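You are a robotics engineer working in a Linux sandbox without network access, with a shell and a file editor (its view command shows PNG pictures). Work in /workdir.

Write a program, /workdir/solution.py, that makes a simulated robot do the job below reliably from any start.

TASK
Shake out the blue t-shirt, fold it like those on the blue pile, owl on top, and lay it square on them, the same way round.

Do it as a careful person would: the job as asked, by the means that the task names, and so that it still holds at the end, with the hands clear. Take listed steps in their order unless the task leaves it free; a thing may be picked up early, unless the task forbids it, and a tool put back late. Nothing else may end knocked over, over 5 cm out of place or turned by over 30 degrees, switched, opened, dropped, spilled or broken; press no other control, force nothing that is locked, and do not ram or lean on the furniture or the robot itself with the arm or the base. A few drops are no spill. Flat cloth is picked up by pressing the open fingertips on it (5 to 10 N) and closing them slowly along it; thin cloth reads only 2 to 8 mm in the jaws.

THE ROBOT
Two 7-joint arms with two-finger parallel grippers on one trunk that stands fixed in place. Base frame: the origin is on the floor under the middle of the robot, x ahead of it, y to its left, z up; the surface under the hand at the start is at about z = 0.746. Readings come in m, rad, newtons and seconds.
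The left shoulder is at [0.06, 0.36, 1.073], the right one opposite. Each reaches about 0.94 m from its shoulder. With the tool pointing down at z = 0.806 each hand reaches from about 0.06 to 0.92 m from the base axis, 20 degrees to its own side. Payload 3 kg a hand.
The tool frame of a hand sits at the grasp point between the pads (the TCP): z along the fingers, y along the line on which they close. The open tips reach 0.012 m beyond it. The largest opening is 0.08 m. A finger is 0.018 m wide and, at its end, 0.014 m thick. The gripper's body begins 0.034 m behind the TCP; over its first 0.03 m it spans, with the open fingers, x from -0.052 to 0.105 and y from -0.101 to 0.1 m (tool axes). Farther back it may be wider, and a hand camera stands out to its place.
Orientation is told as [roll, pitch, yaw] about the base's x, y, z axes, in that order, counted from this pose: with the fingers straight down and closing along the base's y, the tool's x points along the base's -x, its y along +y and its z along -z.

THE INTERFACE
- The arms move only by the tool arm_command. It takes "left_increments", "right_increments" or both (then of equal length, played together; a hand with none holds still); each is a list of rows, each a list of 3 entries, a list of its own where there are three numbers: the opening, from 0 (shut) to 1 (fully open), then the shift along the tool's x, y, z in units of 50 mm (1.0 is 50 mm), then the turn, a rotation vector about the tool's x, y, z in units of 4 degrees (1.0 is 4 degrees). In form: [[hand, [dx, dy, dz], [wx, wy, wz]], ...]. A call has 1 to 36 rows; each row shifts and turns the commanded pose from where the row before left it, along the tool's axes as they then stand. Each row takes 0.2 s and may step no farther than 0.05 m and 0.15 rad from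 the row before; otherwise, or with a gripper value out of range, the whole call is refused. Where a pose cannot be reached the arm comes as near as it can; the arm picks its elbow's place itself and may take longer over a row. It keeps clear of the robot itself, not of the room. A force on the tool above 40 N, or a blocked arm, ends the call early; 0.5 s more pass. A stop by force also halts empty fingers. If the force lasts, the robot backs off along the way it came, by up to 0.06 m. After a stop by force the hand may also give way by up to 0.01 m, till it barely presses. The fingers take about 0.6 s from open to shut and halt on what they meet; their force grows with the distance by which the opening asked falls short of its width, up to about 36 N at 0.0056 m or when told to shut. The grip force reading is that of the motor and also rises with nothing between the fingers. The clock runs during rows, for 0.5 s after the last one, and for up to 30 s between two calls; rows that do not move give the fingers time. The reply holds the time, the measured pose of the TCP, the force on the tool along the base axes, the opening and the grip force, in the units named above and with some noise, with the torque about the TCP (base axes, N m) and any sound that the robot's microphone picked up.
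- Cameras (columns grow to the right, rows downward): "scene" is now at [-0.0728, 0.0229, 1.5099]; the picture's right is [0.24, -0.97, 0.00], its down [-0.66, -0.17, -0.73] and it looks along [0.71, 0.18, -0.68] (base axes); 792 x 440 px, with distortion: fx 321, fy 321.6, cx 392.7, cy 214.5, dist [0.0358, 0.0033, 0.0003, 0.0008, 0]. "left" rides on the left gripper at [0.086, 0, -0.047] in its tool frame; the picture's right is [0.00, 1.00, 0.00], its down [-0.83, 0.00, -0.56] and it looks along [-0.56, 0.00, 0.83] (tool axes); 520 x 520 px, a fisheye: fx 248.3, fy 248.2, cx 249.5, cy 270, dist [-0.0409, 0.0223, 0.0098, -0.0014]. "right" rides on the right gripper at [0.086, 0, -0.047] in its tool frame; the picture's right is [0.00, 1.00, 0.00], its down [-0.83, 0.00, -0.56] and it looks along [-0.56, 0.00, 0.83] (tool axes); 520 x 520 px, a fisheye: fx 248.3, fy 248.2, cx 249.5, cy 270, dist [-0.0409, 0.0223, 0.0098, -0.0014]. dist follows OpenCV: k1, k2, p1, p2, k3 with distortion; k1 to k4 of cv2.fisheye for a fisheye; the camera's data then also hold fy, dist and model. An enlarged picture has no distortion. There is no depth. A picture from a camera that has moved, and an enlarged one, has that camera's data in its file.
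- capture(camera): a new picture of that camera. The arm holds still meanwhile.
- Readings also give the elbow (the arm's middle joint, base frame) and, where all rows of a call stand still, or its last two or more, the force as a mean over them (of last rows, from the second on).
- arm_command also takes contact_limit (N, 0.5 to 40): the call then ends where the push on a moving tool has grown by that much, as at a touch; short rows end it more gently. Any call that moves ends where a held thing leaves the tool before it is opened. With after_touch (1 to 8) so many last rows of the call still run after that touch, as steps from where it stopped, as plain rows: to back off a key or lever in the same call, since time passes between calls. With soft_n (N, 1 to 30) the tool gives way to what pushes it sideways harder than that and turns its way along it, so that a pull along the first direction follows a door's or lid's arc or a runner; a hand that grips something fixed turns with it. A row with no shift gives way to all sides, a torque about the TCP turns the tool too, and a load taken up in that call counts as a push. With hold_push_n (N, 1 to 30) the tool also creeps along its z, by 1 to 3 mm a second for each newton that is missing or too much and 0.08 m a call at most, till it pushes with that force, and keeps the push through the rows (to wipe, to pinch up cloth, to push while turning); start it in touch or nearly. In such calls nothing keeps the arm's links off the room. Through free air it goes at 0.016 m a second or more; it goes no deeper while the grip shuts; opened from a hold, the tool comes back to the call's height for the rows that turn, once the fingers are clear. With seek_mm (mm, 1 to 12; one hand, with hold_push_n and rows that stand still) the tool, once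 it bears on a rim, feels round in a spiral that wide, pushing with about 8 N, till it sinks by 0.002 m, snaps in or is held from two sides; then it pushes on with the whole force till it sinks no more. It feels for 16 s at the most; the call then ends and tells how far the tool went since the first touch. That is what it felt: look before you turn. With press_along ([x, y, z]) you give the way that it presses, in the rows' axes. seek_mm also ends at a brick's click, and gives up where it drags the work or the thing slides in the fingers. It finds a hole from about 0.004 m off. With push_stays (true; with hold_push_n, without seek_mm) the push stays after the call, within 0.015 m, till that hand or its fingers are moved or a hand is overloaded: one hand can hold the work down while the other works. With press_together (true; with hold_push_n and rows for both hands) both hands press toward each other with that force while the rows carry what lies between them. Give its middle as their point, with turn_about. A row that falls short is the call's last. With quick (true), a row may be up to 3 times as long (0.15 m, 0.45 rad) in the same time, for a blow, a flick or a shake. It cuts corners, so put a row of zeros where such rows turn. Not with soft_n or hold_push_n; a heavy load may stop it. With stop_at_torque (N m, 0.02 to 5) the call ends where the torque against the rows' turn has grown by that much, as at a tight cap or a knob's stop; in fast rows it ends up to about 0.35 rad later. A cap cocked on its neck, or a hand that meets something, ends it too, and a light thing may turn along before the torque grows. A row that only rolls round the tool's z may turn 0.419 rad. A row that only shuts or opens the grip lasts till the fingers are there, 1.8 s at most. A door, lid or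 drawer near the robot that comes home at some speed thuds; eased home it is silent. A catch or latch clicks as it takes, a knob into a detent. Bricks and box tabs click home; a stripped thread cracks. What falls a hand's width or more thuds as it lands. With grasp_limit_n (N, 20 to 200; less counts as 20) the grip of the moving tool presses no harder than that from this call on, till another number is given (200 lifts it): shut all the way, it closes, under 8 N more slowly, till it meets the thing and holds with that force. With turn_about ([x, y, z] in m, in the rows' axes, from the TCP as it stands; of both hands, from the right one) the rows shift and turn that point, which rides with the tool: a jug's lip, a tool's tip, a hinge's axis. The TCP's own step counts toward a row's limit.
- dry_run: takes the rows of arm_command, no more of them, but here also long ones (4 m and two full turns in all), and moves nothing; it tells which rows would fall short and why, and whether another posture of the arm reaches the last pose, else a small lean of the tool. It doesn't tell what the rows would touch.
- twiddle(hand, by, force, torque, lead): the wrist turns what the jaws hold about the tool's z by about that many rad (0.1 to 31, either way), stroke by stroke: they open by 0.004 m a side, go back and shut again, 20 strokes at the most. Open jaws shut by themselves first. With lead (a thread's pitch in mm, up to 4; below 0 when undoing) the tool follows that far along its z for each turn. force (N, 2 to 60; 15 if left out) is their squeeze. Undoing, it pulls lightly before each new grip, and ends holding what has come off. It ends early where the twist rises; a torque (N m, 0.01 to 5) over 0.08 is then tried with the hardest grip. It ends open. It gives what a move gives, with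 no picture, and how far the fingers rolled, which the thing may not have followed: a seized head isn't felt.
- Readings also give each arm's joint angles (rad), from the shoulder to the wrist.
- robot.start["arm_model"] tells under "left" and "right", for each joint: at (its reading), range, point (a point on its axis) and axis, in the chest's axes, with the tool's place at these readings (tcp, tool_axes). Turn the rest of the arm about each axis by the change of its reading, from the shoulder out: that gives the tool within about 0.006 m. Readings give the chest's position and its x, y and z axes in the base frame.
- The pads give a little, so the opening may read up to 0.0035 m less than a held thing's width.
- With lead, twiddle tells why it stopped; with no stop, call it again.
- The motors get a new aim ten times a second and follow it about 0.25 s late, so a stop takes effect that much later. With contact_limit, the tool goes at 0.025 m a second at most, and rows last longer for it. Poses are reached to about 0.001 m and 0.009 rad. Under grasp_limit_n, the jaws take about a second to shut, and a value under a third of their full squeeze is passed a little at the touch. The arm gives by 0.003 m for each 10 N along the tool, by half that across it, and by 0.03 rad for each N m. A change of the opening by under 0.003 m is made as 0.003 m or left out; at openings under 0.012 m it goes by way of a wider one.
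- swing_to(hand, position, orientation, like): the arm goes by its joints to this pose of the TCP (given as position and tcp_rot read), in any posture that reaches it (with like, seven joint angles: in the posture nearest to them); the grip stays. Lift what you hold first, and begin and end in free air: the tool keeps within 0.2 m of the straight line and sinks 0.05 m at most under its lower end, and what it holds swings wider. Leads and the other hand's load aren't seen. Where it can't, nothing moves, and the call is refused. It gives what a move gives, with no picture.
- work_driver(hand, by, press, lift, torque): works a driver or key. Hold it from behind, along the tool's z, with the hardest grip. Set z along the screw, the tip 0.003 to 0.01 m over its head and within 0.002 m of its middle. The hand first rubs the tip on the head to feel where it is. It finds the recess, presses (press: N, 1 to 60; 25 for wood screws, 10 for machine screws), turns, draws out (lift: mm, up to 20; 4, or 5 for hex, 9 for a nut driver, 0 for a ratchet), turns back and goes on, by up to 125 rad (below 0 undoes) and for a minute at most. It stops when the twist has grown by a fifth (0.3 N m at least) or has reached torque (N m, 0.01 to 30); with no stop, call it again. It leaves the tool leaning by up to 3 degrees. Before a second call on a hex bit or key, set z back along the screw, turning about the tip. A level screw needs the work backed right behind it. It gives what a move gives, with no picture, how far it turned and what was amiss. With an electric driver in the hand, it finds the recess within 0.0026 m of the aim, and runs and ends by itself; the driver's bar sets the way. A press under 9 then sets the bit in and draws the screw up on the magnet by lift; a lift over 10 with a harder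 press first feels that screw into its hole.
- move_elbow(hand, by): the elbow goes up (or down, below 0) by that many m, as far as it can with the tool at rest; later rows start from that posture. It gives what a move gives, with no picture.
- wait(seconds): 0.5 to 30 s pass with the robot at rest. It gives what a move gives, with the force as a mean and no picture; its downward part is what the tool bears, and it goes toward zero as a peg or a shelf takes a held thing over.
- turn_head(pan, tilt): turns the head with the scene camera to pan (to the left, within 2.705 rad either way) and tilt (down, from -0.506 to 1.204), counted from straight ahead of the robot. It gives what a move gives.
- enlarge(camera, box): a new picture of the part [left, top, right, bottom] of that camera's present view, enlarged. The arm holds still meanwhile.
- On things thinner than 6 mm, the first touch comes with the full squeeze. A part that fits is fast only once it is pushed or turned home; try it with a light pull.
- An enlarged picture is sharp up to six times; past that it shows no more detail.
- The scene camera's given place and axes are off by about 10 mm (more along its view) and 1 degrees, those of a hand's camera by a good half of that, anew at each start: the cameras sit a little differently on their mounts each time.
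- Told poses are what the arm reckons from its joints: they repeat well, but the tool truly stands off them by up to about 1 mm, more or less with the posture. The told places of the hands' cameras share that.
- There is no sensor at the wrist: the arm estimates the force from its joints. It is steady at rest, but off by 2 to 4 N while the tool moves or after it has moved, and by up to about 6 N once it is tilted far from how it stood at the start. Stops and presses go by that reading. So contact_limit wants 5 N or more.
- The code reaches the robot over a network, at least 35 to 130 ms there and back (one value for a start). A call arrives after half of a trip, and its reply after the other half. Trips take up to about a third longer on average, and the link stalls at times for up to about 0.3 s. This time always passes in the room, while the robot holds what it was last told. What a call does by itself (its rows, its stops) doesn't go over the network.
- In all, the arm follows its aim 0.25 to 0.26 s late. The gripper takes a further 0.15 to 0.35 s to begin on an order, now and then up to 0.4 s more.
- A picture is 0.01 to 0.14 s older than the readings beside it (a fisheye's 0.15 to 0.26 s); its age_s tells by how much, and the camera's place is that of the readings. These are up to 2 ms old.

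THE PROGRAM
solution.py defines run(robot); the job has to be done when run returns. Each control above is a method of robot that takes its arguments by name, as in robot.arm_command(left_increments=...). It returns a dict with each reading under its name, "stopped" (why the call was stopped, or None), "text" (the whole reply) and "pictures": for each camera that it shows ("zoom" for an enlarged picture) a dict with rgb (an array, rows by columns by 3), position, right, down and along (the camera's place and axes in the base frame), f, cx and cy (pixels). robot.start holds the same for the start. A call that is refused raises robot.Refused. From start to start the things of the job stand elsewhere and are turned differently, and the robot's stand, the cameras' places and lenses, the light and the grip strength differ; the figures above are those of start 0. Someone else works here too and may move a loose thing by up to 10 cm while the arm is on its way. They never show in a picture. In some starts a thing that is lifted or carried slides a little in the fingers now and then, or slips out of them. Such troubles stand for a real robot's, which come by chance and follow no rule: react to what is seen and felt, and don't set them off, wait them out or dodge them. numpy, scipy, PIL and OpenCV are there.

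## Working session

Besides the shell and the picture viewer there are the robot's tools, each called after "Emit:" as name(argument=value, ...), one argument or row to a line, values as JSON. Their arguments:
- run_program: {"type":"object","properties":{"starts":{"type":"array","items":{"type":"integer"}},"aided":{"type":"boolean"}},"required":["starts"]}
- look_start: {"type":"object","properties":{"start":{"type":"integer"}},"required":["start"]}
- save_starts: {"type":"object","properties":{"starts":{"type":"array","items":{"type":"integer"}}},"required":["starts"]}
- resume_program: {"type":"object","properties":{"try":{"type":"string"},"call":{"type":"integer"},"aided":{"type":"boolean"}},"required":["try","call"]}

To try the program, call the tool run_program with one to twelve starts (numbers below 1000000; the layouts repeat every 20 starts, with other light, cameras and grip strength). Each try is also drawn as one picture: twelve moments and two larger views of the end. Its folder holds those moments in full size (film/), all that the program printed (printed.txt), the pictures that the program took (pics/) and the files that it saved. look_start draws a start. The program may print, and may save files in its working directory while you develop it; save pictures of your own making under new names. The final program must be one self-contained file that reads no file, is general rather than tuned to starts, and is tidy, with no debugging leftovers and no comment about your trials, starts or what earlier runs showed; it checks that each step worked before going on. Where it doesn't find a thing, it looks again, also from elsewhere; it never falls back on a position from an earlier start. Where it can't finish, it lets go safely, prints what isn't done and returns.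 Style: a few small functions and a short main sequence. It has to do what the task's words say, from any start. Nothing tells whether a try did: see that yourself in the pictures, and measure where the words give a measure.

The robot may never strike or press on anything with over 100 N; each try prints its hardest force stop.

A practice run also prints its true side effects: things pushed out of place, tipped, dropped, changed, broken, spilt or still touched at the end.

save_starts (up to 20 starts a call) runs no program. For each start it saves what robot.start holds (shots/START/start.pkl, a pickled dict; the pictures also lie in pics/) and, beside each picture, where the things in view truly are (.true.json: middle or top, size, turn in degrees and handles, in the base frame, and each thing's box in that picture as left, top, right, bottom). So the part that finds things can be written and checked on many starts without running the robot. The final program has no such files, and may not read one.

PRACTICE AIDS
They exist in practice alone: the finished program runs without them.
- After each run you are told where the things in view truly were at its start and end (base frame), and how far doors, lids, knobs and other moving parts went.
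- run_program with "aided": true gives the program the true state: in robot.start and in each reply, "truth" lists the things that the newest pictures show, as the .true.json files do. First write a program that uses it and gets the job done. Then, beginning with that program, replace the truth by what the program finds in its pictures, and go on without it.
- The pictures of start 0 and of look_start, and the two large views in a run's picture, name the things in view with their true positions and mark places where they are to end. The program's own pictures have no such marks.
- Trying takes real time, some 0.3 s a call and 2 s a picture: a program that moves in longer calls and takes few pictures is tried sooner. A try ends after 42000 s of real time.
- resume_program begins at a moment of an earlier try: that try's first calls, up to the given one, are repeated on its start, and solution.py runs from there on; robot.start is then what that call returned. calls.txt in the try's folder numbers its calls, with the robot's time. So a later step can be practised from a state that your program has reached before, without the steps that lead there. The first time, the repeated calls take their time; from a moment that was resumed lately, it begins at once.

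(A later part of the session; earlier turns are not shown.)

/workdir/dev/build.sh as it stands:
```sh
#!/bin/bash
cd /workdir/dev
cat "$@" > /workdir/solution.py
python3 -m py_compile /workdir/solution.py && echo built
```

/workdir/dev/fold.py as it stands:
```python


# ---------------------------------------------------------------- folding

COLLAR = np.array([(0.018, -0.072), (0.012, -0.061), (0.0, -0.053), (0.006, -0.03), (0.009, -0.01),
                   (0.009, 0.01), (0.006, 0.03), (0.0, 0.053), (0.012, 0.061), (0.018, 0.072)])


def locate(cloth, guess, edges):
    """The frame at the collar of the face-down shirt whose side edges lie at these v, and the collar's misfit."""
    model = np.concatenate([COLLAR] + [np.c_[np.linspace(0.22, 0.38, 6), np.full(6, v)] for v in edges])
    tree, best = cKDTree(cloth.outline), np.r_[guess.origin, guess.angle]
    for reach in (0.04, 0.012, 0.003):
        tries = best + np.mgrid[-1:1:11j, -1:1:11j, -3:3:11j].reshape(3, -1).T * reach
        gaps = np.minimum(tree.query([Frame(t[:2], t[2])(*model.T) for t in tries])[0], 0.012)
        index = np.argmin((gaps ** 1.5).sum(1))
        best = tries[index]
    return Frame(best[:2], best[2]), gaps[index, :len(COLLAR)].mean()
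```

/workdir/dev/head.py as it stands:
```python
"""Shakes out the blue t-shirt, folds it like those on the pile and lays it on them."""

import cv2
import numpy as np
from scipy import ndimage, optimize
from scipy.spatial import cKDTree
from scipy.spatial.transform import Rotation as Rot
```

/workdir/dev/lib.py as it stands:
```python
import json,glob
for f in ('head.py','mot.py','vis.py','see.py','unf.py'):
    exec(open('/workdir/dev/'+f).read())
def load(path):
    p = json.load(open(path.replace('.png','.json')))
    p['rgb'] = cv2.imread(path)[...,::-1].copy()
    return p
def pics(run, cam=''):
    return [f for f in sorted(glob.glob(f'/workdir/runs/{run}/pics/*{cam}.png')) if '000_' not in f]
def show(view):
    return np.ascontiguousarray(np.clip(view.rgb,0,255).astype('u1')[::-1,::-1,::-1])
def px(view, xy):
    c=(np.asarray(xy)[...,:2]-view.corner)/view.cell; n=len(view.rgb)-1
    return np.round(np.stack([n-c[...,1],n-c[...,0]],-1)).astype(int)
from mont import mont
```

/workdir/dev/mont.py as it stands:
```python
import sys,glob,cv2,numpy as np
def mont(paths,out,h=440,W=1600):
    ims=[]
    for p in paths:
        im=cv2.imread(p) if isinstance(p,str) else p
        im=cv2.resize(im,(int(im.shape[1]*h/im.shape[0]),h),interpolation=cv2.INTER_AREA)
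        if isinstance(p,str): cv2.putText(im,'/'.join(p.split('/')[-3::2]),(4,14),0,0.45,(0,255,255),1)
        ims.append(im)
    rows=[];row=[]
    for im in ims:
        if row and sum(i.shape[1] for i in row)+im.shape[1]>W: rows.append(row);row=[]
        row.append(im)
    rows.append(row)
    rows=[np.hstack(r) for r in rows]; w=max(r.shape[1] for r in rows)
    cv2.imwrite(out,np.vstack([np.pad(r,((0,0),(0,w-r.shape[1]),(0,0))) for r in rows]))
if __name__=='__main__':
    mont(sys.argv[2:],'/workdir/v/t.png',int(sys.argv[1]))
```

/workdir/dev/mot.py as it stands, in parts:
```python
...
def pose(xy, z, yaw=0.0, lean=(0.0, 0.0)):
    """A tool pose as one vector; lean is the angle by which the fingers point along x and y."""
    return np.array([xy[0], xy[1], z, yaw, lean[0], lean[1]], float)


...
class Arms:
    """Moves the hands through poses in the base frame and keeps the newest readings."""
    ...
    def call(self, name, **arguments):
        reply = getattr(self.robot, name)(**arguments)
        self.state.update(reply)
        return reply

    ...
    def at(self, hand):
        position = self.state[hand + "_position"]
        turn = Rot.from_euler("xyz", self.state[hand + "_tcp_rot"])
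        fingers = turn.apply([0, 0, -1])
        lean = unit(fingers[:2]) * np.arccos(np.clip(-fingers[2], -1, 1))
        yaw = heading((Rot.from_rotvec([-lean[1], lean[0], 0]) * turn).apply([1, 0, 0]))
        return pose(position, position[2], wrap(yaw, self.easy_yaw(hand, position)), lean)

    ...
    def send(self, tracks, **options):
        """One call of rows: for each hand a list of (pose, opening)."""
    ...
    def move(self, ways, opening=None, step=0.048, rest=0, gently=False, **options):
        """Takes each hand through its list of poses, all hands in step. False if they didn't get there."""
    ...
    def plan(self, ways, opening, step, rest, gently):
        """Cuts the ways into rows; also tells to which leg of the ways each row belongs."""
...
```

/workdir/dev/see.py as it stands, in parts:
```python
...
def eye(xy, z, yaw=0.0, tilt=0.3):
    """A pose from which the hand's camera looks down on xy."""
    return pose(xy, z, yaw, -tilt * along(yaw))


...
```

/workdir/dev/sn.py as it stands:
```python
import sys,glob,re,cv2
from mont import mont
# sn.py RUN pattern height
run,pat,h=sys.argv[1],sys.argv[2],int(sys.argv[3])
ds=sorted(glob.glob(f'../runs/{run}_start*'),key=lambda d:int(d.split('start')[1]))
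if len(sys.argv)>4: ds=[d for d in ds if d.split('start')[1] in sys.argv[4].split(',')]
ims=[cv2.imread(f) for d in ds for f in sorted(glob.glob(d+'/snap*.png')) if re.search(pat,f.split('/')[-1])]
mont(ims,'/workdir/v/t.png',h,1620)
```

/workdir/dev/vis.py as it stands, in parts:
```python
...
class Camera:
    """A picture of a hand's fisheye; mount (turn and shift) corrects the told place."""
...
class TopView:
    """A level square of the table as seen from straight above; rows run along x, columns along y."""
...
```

```bash
cd /workdir/runs && for s in 36 37 38 39 40 41 42 43 44 45 47; do echo "$s $(grep -h '^grab\|NOT\|MISS' 016_start$s/log.txt | sed 's/grab //; s/MISS the fingers.*/M/; s/MISS the hands.*/H/' | tr '\n' ' ')"; done; grep -h -i "force\|stopp\|block" 016_start*/log.txt | cut -c1-260; grep -A14 strip 016_start42/log.txt | grep -v '^    T' | cut -c1-190; cd ../dev; python3 sn.py 016 'strip|cross|end' 230
```

```text
36 [4.3] [6.6, 3.0] [3.4, 3.2] [3.4] [3.4] [3.8] [4.5] [3.8, 5.4] [7.7, 8.6] [6.9] 
37 [4.4] [4.7, 6.0] [3.4, 3.4] [3.6] [3.1] [2.9] [6.2, 4.4] [7.3, 7.3] [10.1] 
38 [5.1, 3.2] [3.2, 3.2] [2.5] [2.9] [3.2] [4.2] [2.7] [0.0, 0.0] M [0.0, 0.0] M [0.0, 0.0] M 
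39 [4.2, 3.1] [3.4, 2.8] [3.1] [3.1] [3.6] [2.8, 1.7] [7.6, 8.1] [7.8] 
40 [3.8] [4.2, 4.2] 
41 [4.6] [5.3, 6.5] 
42 [4.6] [4.6, 3.6] [3.1, 2.9] [2.4] [2.2] [2.4] [2.4] [0.0, 1.9] M [0.0, 1.9] M [0.0, 1.9] M 
43 [6.1, 3.2] [3.0, 3.4] [4.2] [4.6] [2.5] [0.0, 2.9] M [0.0, 5.1] M [4.4, 3.0] [8.4, 8.4] 
44 [4.5] [4.5, 3.3] [3.6, 4.2] [3.0] [3.3] [4.2] [3.6] [0.0, 2.1] M [0.0, 4.8] M [0.0, 3.6] M 
45 [4.6, 6.2] [3.7, 3.5] [3.5] [6.2] [2.8] [3.5] [3.5, 5.3] 
47 [3.9, 5.6] [2.9, 3.1] [4.2] [3.0] [3.1] [2.0] [0.0, 5.0] M [0.0, 4.4] M [0.0, 5.2] M 
[97 arm 10s t=202] stopped in row 4 (left hand): the force on the tool passed its limit at 49 N (the readings are from after the stop); the commanded l:0.378,0.267,0.758 -1.73,0.07,-0.16 F-1,-2,2 w23.4 e1.34 r:0.354,0.128,0.758 1.42,0.11,0.13 F-0,-2,2 w22.9 e1
[110 arm 9s t=228] stopped in row 3 (left hand): the force on the tool passed its limit at 48 N (the readings are from after the stop); the commanded l:0.350,0.243,0.758 -1.66,0.08,-0.15 F2,-0,2 w31.2 e1.33 r:0.334,0.102,0.758 1.48,0.10,0.14 F1,-0,0 w28.7 e1.3
[122 arm 11s t=253] stopped in row 4 (left hand): the force on the tool passed its limit at 48 N (the readings are from after the stop); the commanded l:0.350,0.241,0.758 -1.67,0.08,-0.16 F0,1,6 w29.1 e1.33 r:0.336,0.100,0.758 1.48,0.11,0.14 F2,-0,0 w25.5 e1.2
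[137 arm 14s t=277] stopped in row 4 (left hand): the force on the tool passed its limit at 78 N (the readings are from after the stop); the commanded l:0.351,0.241,0.758 -1.66,0.08,-0.16 F-0,0,1 w26.4 e1.33 r:0.337,0.100,0.758 1.48,0.11,0.14 F0,0,-0 w24.7 e1.
[129 arm 8s t=275] stopped in row 3 (left hand): the force on the tool passed its limit at 40 N (the readings are from after the stop); the commanded l:0.367,0.271,0.758 -1.77,0.06,-0.16 F0,-0,2 w28.8 e1.34 r:0.338,0.131,0.758 1.38,0.12,0.13 F0,-1,0 w28.8 e1.2
[105 arm 22s t=233] stopped in row 7 (left hand): the held thing left the tool; the commanded pose is now the measured one l:0.379,0.113,0.758 -1.46,0.12,-0.13 F1,1,2 w12.5 e1.31 r:0.398,-0.027,0.758 1.68,0.09,0.16 F0,-1,3 w12.7 e1.31
[117 arm 28s t=263] stopped in row 7 (left hand): the held thing left the tool; the commanded pose is now the measured one l:0.384,0.107,0.759 -1.45,0.12,-0.14 F0,-1,1 w12.5 e1.32 r:0.401,-0.032,0.758 1.68,0.09,0.16 F-0,-1,3 w11.8 e1.31
[102 arm 9s t=204] stopped in row 3 (left hand): the force on the tool passed its limit at 48 N (the readings are from after the stop); the commanded l:0.355,0.273,0.758 -1.70,0.08,-0.16 F0,3,1 w32.4 e1.34 r:0.335,0.132,0.758 1.45,0.11,0.14 F1,1,1 w28.8 e1.28
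[7 arm 1s t=11] stopped in row 3 (left hand): the force on the tool passed its limit at 40 N (the readings are from after the stop); the commanded l:0.439,0.235,0.755 0.00,0.00,0.00 F2,0,2 w40.0 e1.34
[103 arm 12s t=228] stopped in row 3 (left hand): the held thing left the tool; the commanded pose is now the measured one l:0.385,0.194,0.820 -1.58,-0.08,-0.15 F2,0,1 w0.0 e1.38 r:0.383,0.050,0.820 1.56,-0.07,0.15 F-2,1,-0 w3.0 e1.32
snap 10 strip 171,177,182,184,176 0.014
[101 arm 2s t=211]  l:0.586,0.356,0.975 -1.19,-0.00,0.00 F2,-1,0 w79.9 e1.38 r:0.508,-0.036,0.976 0.81,0.00,0.01 F-0,-2,0 w45.4 e1.38
[102 arm 13s t=217]  l:0.354,0.274,0.766 -1.76,0.07,-0.17 F0,-0,-2 w40.1 e1.35 r:0.326,0.132,0.766 1.37,0.12,0.12 F0,-1,1 w40.3 e1.29
[103 arm 15s t=218]  l:0.354,0.273,0.759 -1.77,0.07,-0.17 F-0,-2,9 w40.1 e1.34 r:0.326,0.132,0.760 1.37,0.12,0.12 F1,-2,2 w40.3 e1.28
[104 arm 17s t=220]  l:0.354,0.273,0.759 -1.77,0.07,-0.17 F-0,-1,7 w40.1 e1.34 r:0.327,0.133,0.758 1.37,0.12,0.12 F-0,-2,6 w40.3 e1.28
[105 arm 21s t=222]  l:0.367,0.270,0.758 -1.77,0.07,-0.17 F0,-2,3 w13.7 e1.34 r:0.339,0.132,0.758 1.38,0.13,0.12 F-3,-1,5 w13.4 e1.28
[106 arm 15s t=223]  l:0.367,0.270,0.758 -1.77,0.08,-0.17 F0,-1,2 w0.0 e1.34 r:0.340,0.131,0.759 1.38,0.13,0.13 F-1,-1,6 w1.9 e1.28
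grab [0.0, 1.9]
MISS the fingers didn't catch the cloth
[107 arm 6s t=224]  r:0.340,0.131,0.759 1.38,0.13,0.13 F-1,-1,6 w1.9 e1.28
[108 arm 27s t=227]  l:0.369,0.270,0.759 -1.77,0.07,-0.16 F3,0,6 w44.6 e1.34 r:0.341,0.131,0.759 1.37,0.13,0.12 F0,-2,1 w44.9 e1.28
[109 arm 10s t=229]  l:0.368,0.271,0.858 -1.77,0.00,-0.15 F2,-1,-0 w45.1 e1.37 r:0.340,0.131,0.855 1.37,0.13,0.12 F1,-1,-1 w44.9 e1.34
[110 arm 2s t=232]  r:0.420,-0.350,1.042 0.00,-0.00,0.00 F0,0,0 w44.9 e1.38
[111 arm 3s t=236]  l:0.609,0.161,1.142 0.00,-0.30,0.00 F-3,-2,3 w79.9 e1.33
[112 cap 1s t=236] taken
--
snap 11 strip 170,177,181,181,178 0.016
[113 arm 2s t=238]  l:0.591,0.357,0.975 -1.19,0.00,-0.00 F-1,-0,0 w79.9 e1.38 r:0.515,-0.036,0.974 0.80,-0.01,-0.00 F-0,-1,1 w44.9 e1.37
[114 arm 4s t=243]  l:0.361,0.270,0.767 -1.76,0.07,-0.17 F-1,-0,-1 w40.1 e1.35 r:0.334,0.128,0.765 1.38,0.13,0.13 F0,-1,2 w39.8 e1.29
[115 arm 13s t=244]  l:0.361,0.268,0.759 -1.76,0.06,-0.17 F-0,-2,5 w40.1 e1.34 r:0.334,0.129,0.760 1.38,0.13,0.13 F-0,-1,1 w39.8 e1.28
[116 arm 13s t=246]  l:0.361,0.268,0.758 -1.76,0.06,-0.17 F-0,-3,7 w40.1 e1.34 r:0.334,0.129,0.759 1.38,0.13,0.13 F1,-3,6 w39.6 e1.28
[117 arm 24s t=248]  l:0.374,0.266,0.758 -1.76,0.07,-0.17 F-2,-0,13 w13.4 e1.34 r:0.348,0.127,0.758 1.38,0.13,0.13 F-1,-0,4 w12.7 e1.28
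[118 arm 15s t=249]  l:0.375,0.265,0.758 -1.76,0.08,-0.17 F1,1,7 w0.0 e1.34 r:0.349,0.127,0.758 1.38,0.13,0.13 F0,-1,5 w1.9 e1.28
grab [0.0, 1.9]
MISS the fingers didn't catch the cloth
[119 arm 8s t=250]  r:0.349,0.127,0.758 1.38,0.13,0.13 F0,-1,5 w1.9 e1.28
[120 arm 30s t=253]  l:0.376,0.265,0.759 -1.76,0.08,-0.17 F4,-1,2 w44.4 e1.34 r:0.349,0.127,0.759 1.38,0.13,0.13 F0,-2,1 w44.6 e1.28
[121 arm 9s t=255]  l:0.375,0.266,0.856 -1.76,0.04,-0.16 F0,-1,-1 w44.9 e1.39 r:0.348,0.127,0.856 1.38,0.13,0.13 F0,-2,0 w44.6 e1.34
[122 arm 2s t=258]  r:0.419,-0.349,1.044 0.00,-0.00,0.00 F-0,-0,1 w44.6 e1.38
[123 arm 3s t=262]  l:0.612,0.159,1.141 0.00,-0.30,0.00 F1,-1,0 w79.7 e1.34
[124 cap 1s t=262] taken
--
snap 12 strip 169,178,182,182,178 0.018
[125 arm 2s t=265]  l:0.594,0.355,0.974 -1.20,-0.00,-0.00 F-0,-2,2 w79.7 e1.38 r:0.516,-0.036,0.974 0.80,0.00,0.00 F-1,-1,0 w44.6 e1.37
[126 arm 11s t=271]  l:0.365,0.273,0.766 -1.77,0.07,-0.16 F0,-2,-1 w39.8 e1.35 r:0.336,0.129,0.766 1.38,0.13,0.13 F0,-0,1 w39.6 e1.29
[127 arm 12s t=272]  l:0.365,0.272,0.759 -1.77,0.07,-0.16 F-0,0,7 w39.8 e1.34 r:0.337,0.130,0.760 1.38,0.13,0.13 F0,-1,3 w39.6 e1.28
[128 arm 12s t=274]  l:0.365,0.272,0.759 -1.77,0.07,-0.16 F0,-0,7 w39.6 e1.34 r:0.337,0.130,0.758 1.38,0.12,0.13 F-1,-2,7 w39.8 e1.28
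[129 arm 8s t=275] stopped in row 3 (left hand): the force on the tool passed its limit at 40 N (the readings are from after the stop); the commanded l:0.367,0.271,0.758 -1.77,0.06,-0.16 F0,
[130 arm 10s t=276]  l:0.366,0.271,0.759 -1.77,0.07,-0.16 F-0,-0,3 w0.0 e1.34 r:0.338,0.131,0.759 1.38,0.12,0.13 F1,-2,3 w1.9 e1.28
grab [0.0, 1.9]
MISS the fingers didn't catch the cloth
[131 arm 6s t=277]  r:0.338,0.131,0.759 1.38,0.12,0.13 F1,-2,3 w1.9 e1.28
[132 arm 9s t=278]  l:0.366,0.272,0.759 -1.77,0.06,-0.16 F0,-2,5 w45.1 e1.34 r:0.339,0.131,0.758 1.38,0.12,0.13 F2,-2,4 w44.9 e1.28
[133 arm 6s t=280]  l:0.365,0.272,0.858 -1.77,-0.00,-0.15 F0,-3,-1 w45.4 e1.39 r:0.337,0.131,0.858 1.38,0.13,0.13 F1,-1,-0 w45.1 e1.34
[134 arm 1s t=281]  l:0.366,0.272,0.858 -1.77,-0.00,-0.15 F0,-2,-1 w45.4 e1.39 r:0.337,0.131,0.858 1.38,0.13,0.13 F2,-1,-1 w45.1 e1.34
[135 arm 1s t=283]  l:0.366,0.272,0.958 -1.77,0.00,-0.15 F1,-2,-1 w45.4 e1.35 r:0.338,0.130,0.958 1.37,0.13,0.13 F1,-1,-0 w45.1 e1.37
```

View /workdir/v/t.png

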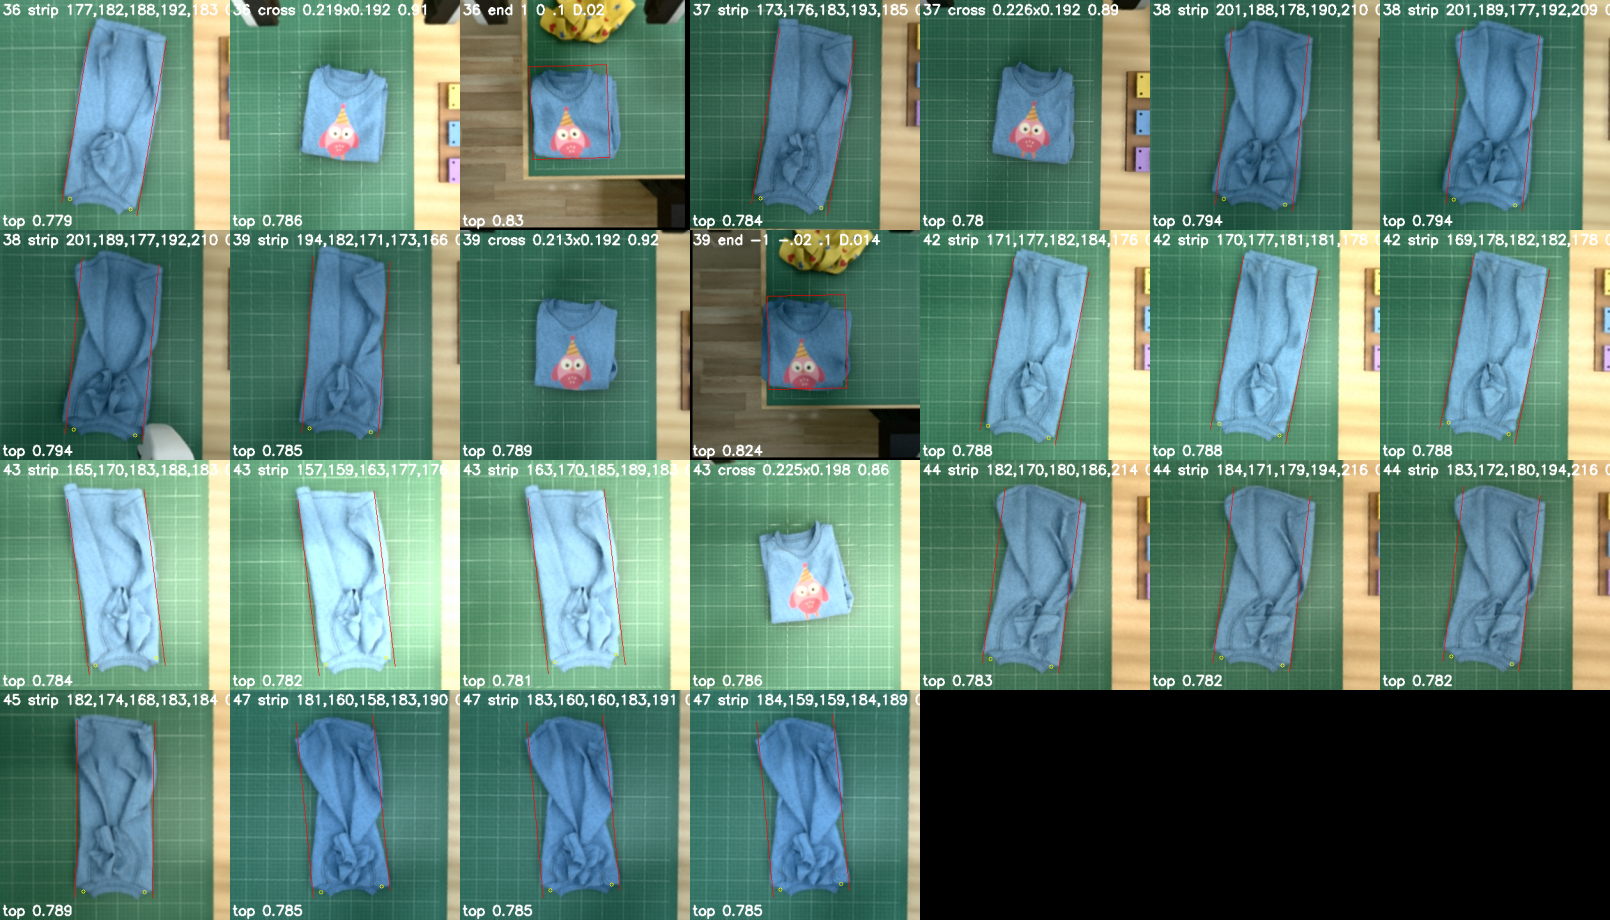

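```bash
cd /workdir/runs && tail -22 016_start37/log.txt | grep -v '^    T' | cut -c1-190; tail -16 016_start41/log.txt | grep -v '^    T' | cut -c1-190; cd ../dev; python3 - <<'E'
from lib import *
def sn(s,p): return [cv2.imread(g) for g in sorted(glob.glob(f'/workdir/runs/016_start{s}/snap*{p}*'))]
ims=sn(40,'')+sn(41,'')+sn(36,'dragged')+sn(36,'end')+sn(37,'dragged')+sn(39,'dragged')+sn(39,'end')+sn(43,'dragged')
ims+=[cv2.imread(pics(f'016_start{s}','left')[-1])[200:440,110:400][::-1,::-1] for s in (36,39)]
v=TopView(Camera(load(pics('016_start46','left')[0])),[0.6,0.33],0.8,0.746,0.003)
im=show(v)[100:430,60:390]; m=(np.dstack([v.blue,v.mat,v.pink])*255).astype('u1')[::-1,::-1][100:430,60:390]
ims+=[im,m]
mont(ims,'/workdir/v/t.png',320,1620)
E
```

```text
[117 arm 2s t=254]  l:0.536,0.118,1.039 0.00,-0.31,0.00 F0,-2,1 w79.8 e1.35
[118 cap 1s t=254] taken
snap 12 dragged 0.218x0.194 0.89
[119 arm 6s t=258]  l:0.454,0.208,0.770 0.08,0.02,-0.15 F1,-1,2 w54.9 e1.31
[120 arm 19s t=259]  l:0.454,0.207,0.765 0.08,0.02,-0.15 F1,-1,1 w54.9 e1.31
[121 arm 17s t=261]  l:0.455,0.206,0.761 0.08,0.02,-0.15 F-1,-2,4 w54.9 e1.31
[122 arm 16s t=263]  l:0.455,0.206,0.761 0.08,0.01,-0.15 F-2,-0,6 w54.9 e1.31
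[123 arm 33s t=266]  l:0.457,0.187,0.762 0.08,0.02,-0.15 F-1,2,13 w16.1 e1.30
[124 arm 21s t=267]  l:0.457,0.186,0.763 0.07,0.02,-0.16 F-0,-1,14 w10.1 e1.30
grab [10.1]
[125 arm 47s t=271]  l:0.458,0.550,0.792 0.02,0.00,-0.14 F-0,-2,1 w9.6 e1.30
[126 mov 14s t=272] 
[127 arm 44s t=276]  l:0.456,0.819,0.822 0.01,-0.00,-0.03 F-2,-2,1 w9.4 e1.02
[128 mov 11s t=277] 
[129 arm 8s t=278]  l:0.455,0.820,0.821 0.01,-0.00,-0.03 F0,-2,1 w9.4 e1.03
[130 mov 10s t=279] 
[131 arm 11s t=280]  l:0.455,0.821,0.820 0.01,-0.00,-0.02 F1,-2,1 w9.4 e1.02
[132 mov 10s t=280] 
[133 arm 9s t=281]  l:0.455,0.821,0.813 0.01,-0.00,-0.02 F1,-2,4 w9.4 e1.03
[134 arm 13s t=282]  l:0.455,0.821,0.812 0.01,-0.00,-0.02 F0,-2,2 w45.5 e1.03 r:0.421,-0.350,1.041 0.00,-0.00,0.00 F1,-2,0 w44.7 e1.33
[135 arm 10s t=284]  l:0.454,0.821,0.912 0.01,-0.00,-0.02 F-0,-2,1 w45.5 e1.12 r:0.420,-0.350,1.141 0.00,-0.00,0.00 F0,-1,-1 w44.7 e1.32
[41 arm 77s t=82]  l:0.721,0.325,0.757 -1.80,0.00,-0.01 F-0,-0,7 w6.5 e1.23 r:0.675,0.094,0.756 1.35,0.01,0.00 F1,0,6 w5.3 e1.13
grab [5.3, 6.5]
[42 arm 18s t=84]  l:0.730,0.364,0.903 -1.80,-0.00,-0.00 F-0,1,-1 w5.7 e1.30 r:0.666,0.055,0.902 1.35,0.00,0.00 F-0,1,-0 w4.9 e1.24
[43 arm 29s t=86]  l:0.679,0.456,1.155 -1.77,-0.00,-0.00 F-1,-2,-1 w5.7 e1.36 r:0.600,0.065,1.155 1.36,-0.00,-0.00 F2,1,-2 w4.9 e1.32
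[44 arm 36s t=89]  l:0.679,0.456,1.134 -1.77,-0.00,-0.00 F0,-2,1 w5.7 e1.36 r:0.600,0.065,1.135 1.37,0.00,0.00 F2,0,0 w4.9 e1.33
[45 arm 22s t=91]  l:0.768,0.444,1.094 -1.77,-0.00,0.01 F-2,-3,0 w5.7 e1.30 r:0.687,0.041,1.093 1.37,0.00,-0.00 F0,4,1 w4.9 e1.26
[46 arm 41s t=95]  l:0.444,0.508,0.774 -1.76,0.01,-0.00 F-1,-4,2 w5.7 e1.35 r:0.363,0.107,0.775 1.37,-0.00,-0.00 F2,1,2 w4.9 e1.30
[47 arm 16s t=97]  l:0.444,0.508,0.774 -1.77,0.00,0.00 F-0,-1,0 w50.2 e1.35 r:0.362,0.106,0.776 1.37,-0.00,-0.00 F0,1,0 w50.2 e1.30
[48 arm 8s t=98]  l:0.445,0.509,0.873 -1.77,0.00,0.00 F0,-0,-1 w50.2 e1.39 r:0.362,0.106,0.876 1.37,-0.00,-0.00 F0,-2,-1 w50.2 e1.35
[49 arm 4s t=101]  r:0.420,-0.350,1.042 0.00,0.00,0.00 F0,1,0 w50.2 e1.38
[50 arm 2s t=105]  l:0.602,0.281,1.143 -0.00,-0.31,-0.00 F-0,0,0 w80.2 e1.37
[51 cap 1s t=105] taken
snap 3 lay1
[52 arm 1s t=107]  l:0.602,0.281,1.143 0.00,-0.30,-0.00 F-0,1,0 w44.8 e1.37 r:0.421,-0.350,1.042 0.00,0.00,-0.00 F0,-1,1 w44.8 e1.38
[53 arm 1s t=108]  l:0.601,0.282,1.244 0.00,-0.30,-0.00 F-1,-2,0 w44.8 e1.36 r:0.421,-0.350,1.142 0.00,0.00,-0.00 F0,-1,-0 w44.8 e1.38
```

View /workdir/v/t.png

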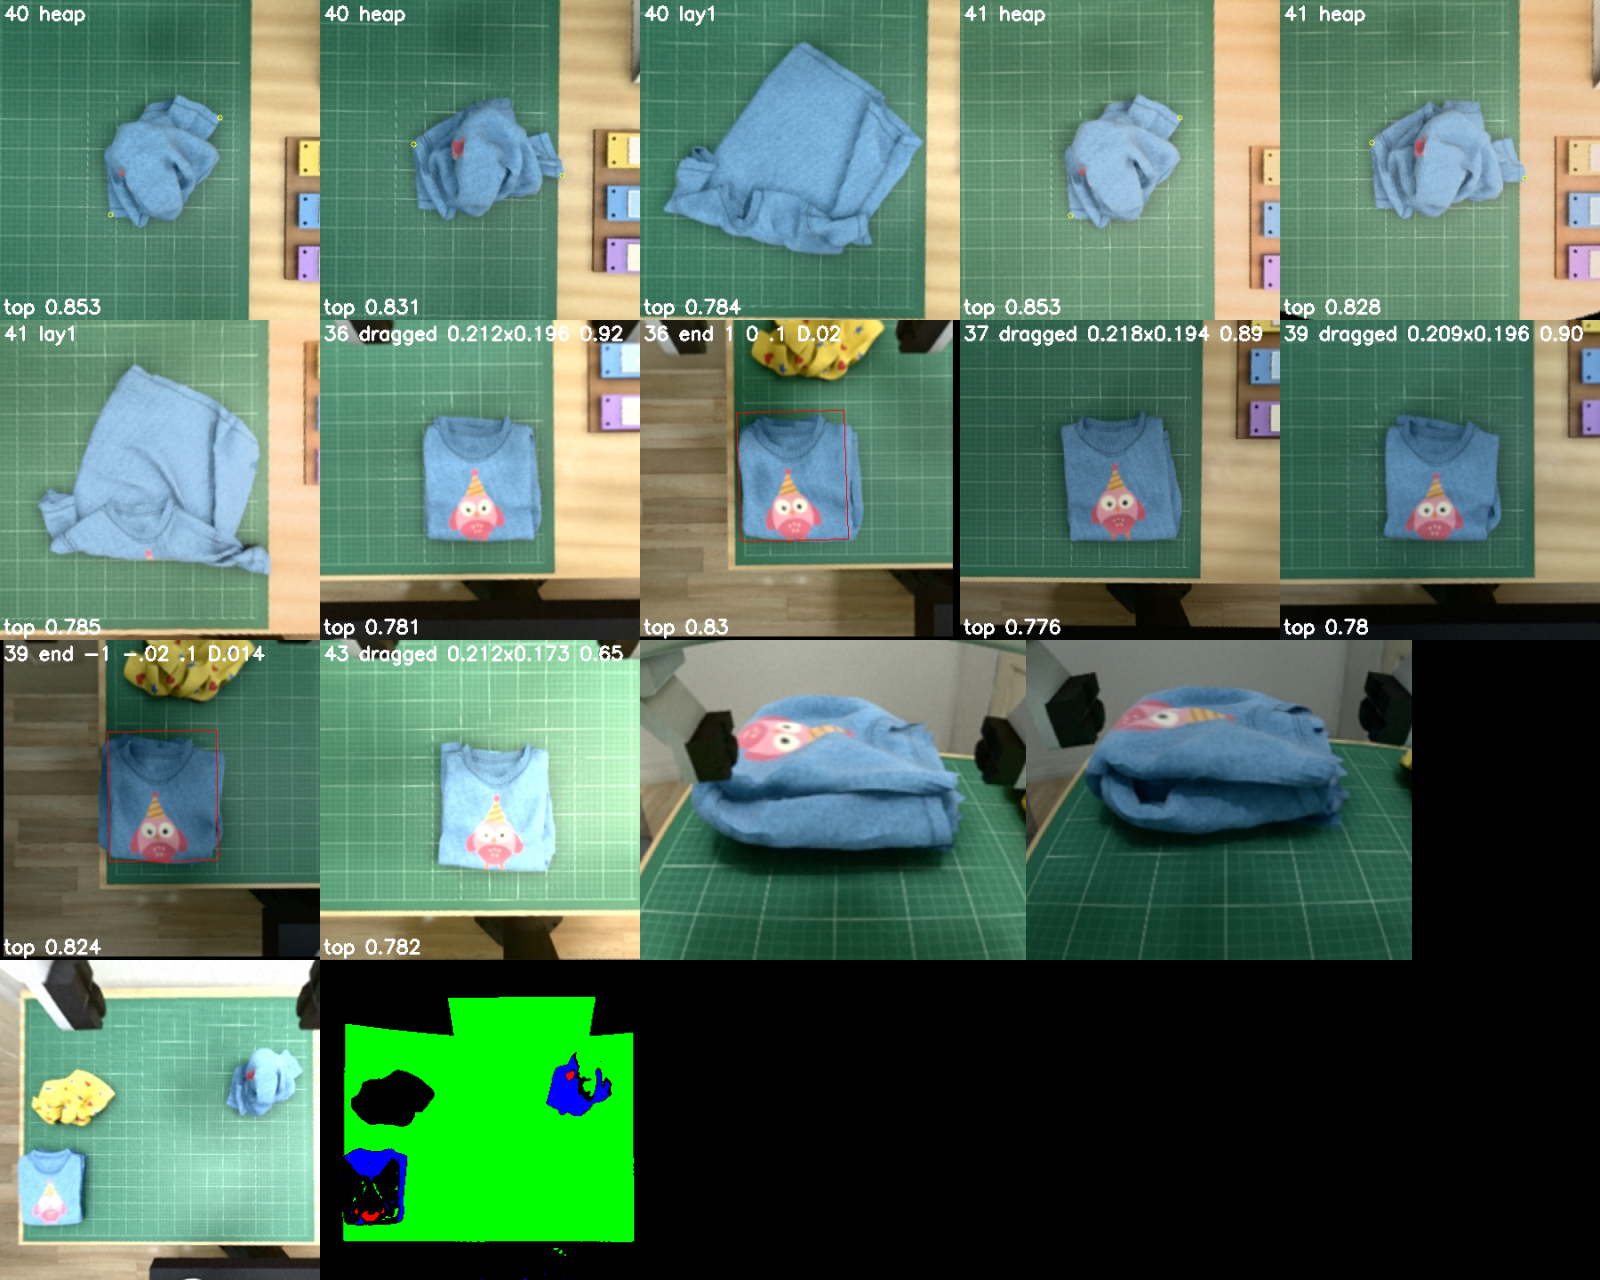

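```bash
cd /workdir/dev
cat > p1.py <<'E'

def run(robot):
    arms = Arms(robot)
    def q(name):
        print(name, arms.at("left")[:4].round(2), np.round(arms.state["left_joint angles"], 2), np.round(arms.state["left_elbow"], 2))
    arms.move({"right": [pose([0.45, -0.5], 1.1)]})
    for mode in range(3):
        arms.move({"left": [eye([0.52, 0.77], 1.06)]}); q("pile")
        arms.move({"left": [eye([0.53, 0.12], 1.04)]}); q("look")
        arms.move({"left": [pose([0.456, 0.19], 0.9), pose([0.456, 0.19], 0.79, 0.08, (0, -0.15))]}); q("pinch")
        if mode == 1:
            arms.move({"left": [pose([0.50, 0.55], 0.79, 0.02, (0, -0.15))]}, step=0.025); q("slide")
        else:
            arms.move({"left": [pose([0.456, 0.55], 0.79, 0.02, (0, -0.15))]}, step=0.025); q("slide")
        if mode == 2:
            r = arms.call("swing_to", hand="left", position=arms.state["left_position"], orientation=arms.state["left_tcp_rot"], like=[-0.45, 0.1, 0, 2.4, 0, 0.6, -0.4]); q("swing")
        for y, z in ((0.66, 0.886), (0.75, 0.886), (0.82, 0.815)):
            ok = arms.send({"left": arms.plan({"left": [pose([0.456, y], z, 0.02, (0, -0.15))]}, None, 0.025, 0, False)[0]["left"]}); q("lift")
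        print(arms.call("move_elbow", hand="left", by=0.3)["text"][:150]); q("elbow")
        arms.move({"left": [pose([0.456, 0.82], 0.95)]})
E
./build.sh head.py mot.py p1.py
```

```text
built
```

Emit:
run_program(
  starts=[37],
  aided=true,
)

```text
start 37: the program crashed; ended at 3 s after 1 calls; force stops 0; side effects: none; picture: runs/017_start37/film.png
truly, at the start (base frame, m): blue t-shirt middle [0.756, 0.151, 0.774], its own corners (two of the hem, then the upper outer ends) [[0.68, 0.175, 0.743], [0.751, 0.156, 0.743], [0.767, 0.041, 0.743], [0.732, 0.242, 0.743]], the middle of its top edge [0.826, 0.1, 0.747], 21% lying open; blue album page middle [0.662, -0.155, 0.756], turned -90.0 degrees; yellow album page middle [0.75, -0.155, 0.756], turned -90.0 degrees; purple album page middle [0.574, -0.155, 0.756], turned -90.0 degrees; spacer strip middle [0.712, -0.25, 0.755], turned -90.0 degrees; spacer strip middle [0.712, -0.3, 0.755], turned -90.0 degrees; spacer strip middle [0.712, -0.35, 0.755], turned -90.0 degrees; album back cover middle [0.602, -0.35, 0.767], turned -90.0 degrees
truly, at the end (base frame, m): blue t-shirt middle [0.756, 0.151, 0.774], its own corners (two of the hem, then the upper outer ends) [[0.68, 0.175, 0.743], [0.751, 0.156, 0.743], [0.767, 0.041, 0.743], [0.732, 0.242, 0.743]], the middle of its top edge [0.826, 0.1, 0.747], 21% lying open; album back cover middle [0.602, -0.35, 0.767], turned -90.0 degrees
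Traceback (most recent call last):
  File "solution.py", line 168, in run
    arms.move({"left": [eye([0.52, 0.77], 1.06)]}); q("pile")
                        ^^^
NameError: name 'eye' is not defined
```

```bash
cd /workdir; ls; ls dev; cd dev; wc -l head.py mot.py vis.py see.py unf.py fold.py dbg.py job.py p1.py; cat build.sh
```

```text
__pycache__
dev
pics
runs
shots
solution.py
start0
v
base10.py
build.sh
dbg.py
e1.py
e10.py
e2.py
e3.py
e4.py
e5.py
e6.py
e7.py
e8.py
e9.py
fold.py
geo.py
head.py
job.py
lib.py
mont.py
mot.py
mot_013.py
p1.py
r1.py
rv.py
see.py
setv.py
sn.py
st_014_start27.pkl
st_014_start30.pkl
state.py
t1.py
t2.py
t3.py
t_cal.py
tv.py
unf.py
variant.pkl
vis.py
x6.py
x_common.py
    7 head.py
  153 mot.py
  101 vis.py
  154 see.py
   31 unf.py
   18 fold.py
   54 dbg.py
  269 job.py
   20 p1.py
  807 total
#!/bin/bash
cd /workdir/dev
cat "$@" > /workdir/solution.py
python3 -m py_compile /workdir/solution.py && echo built
```

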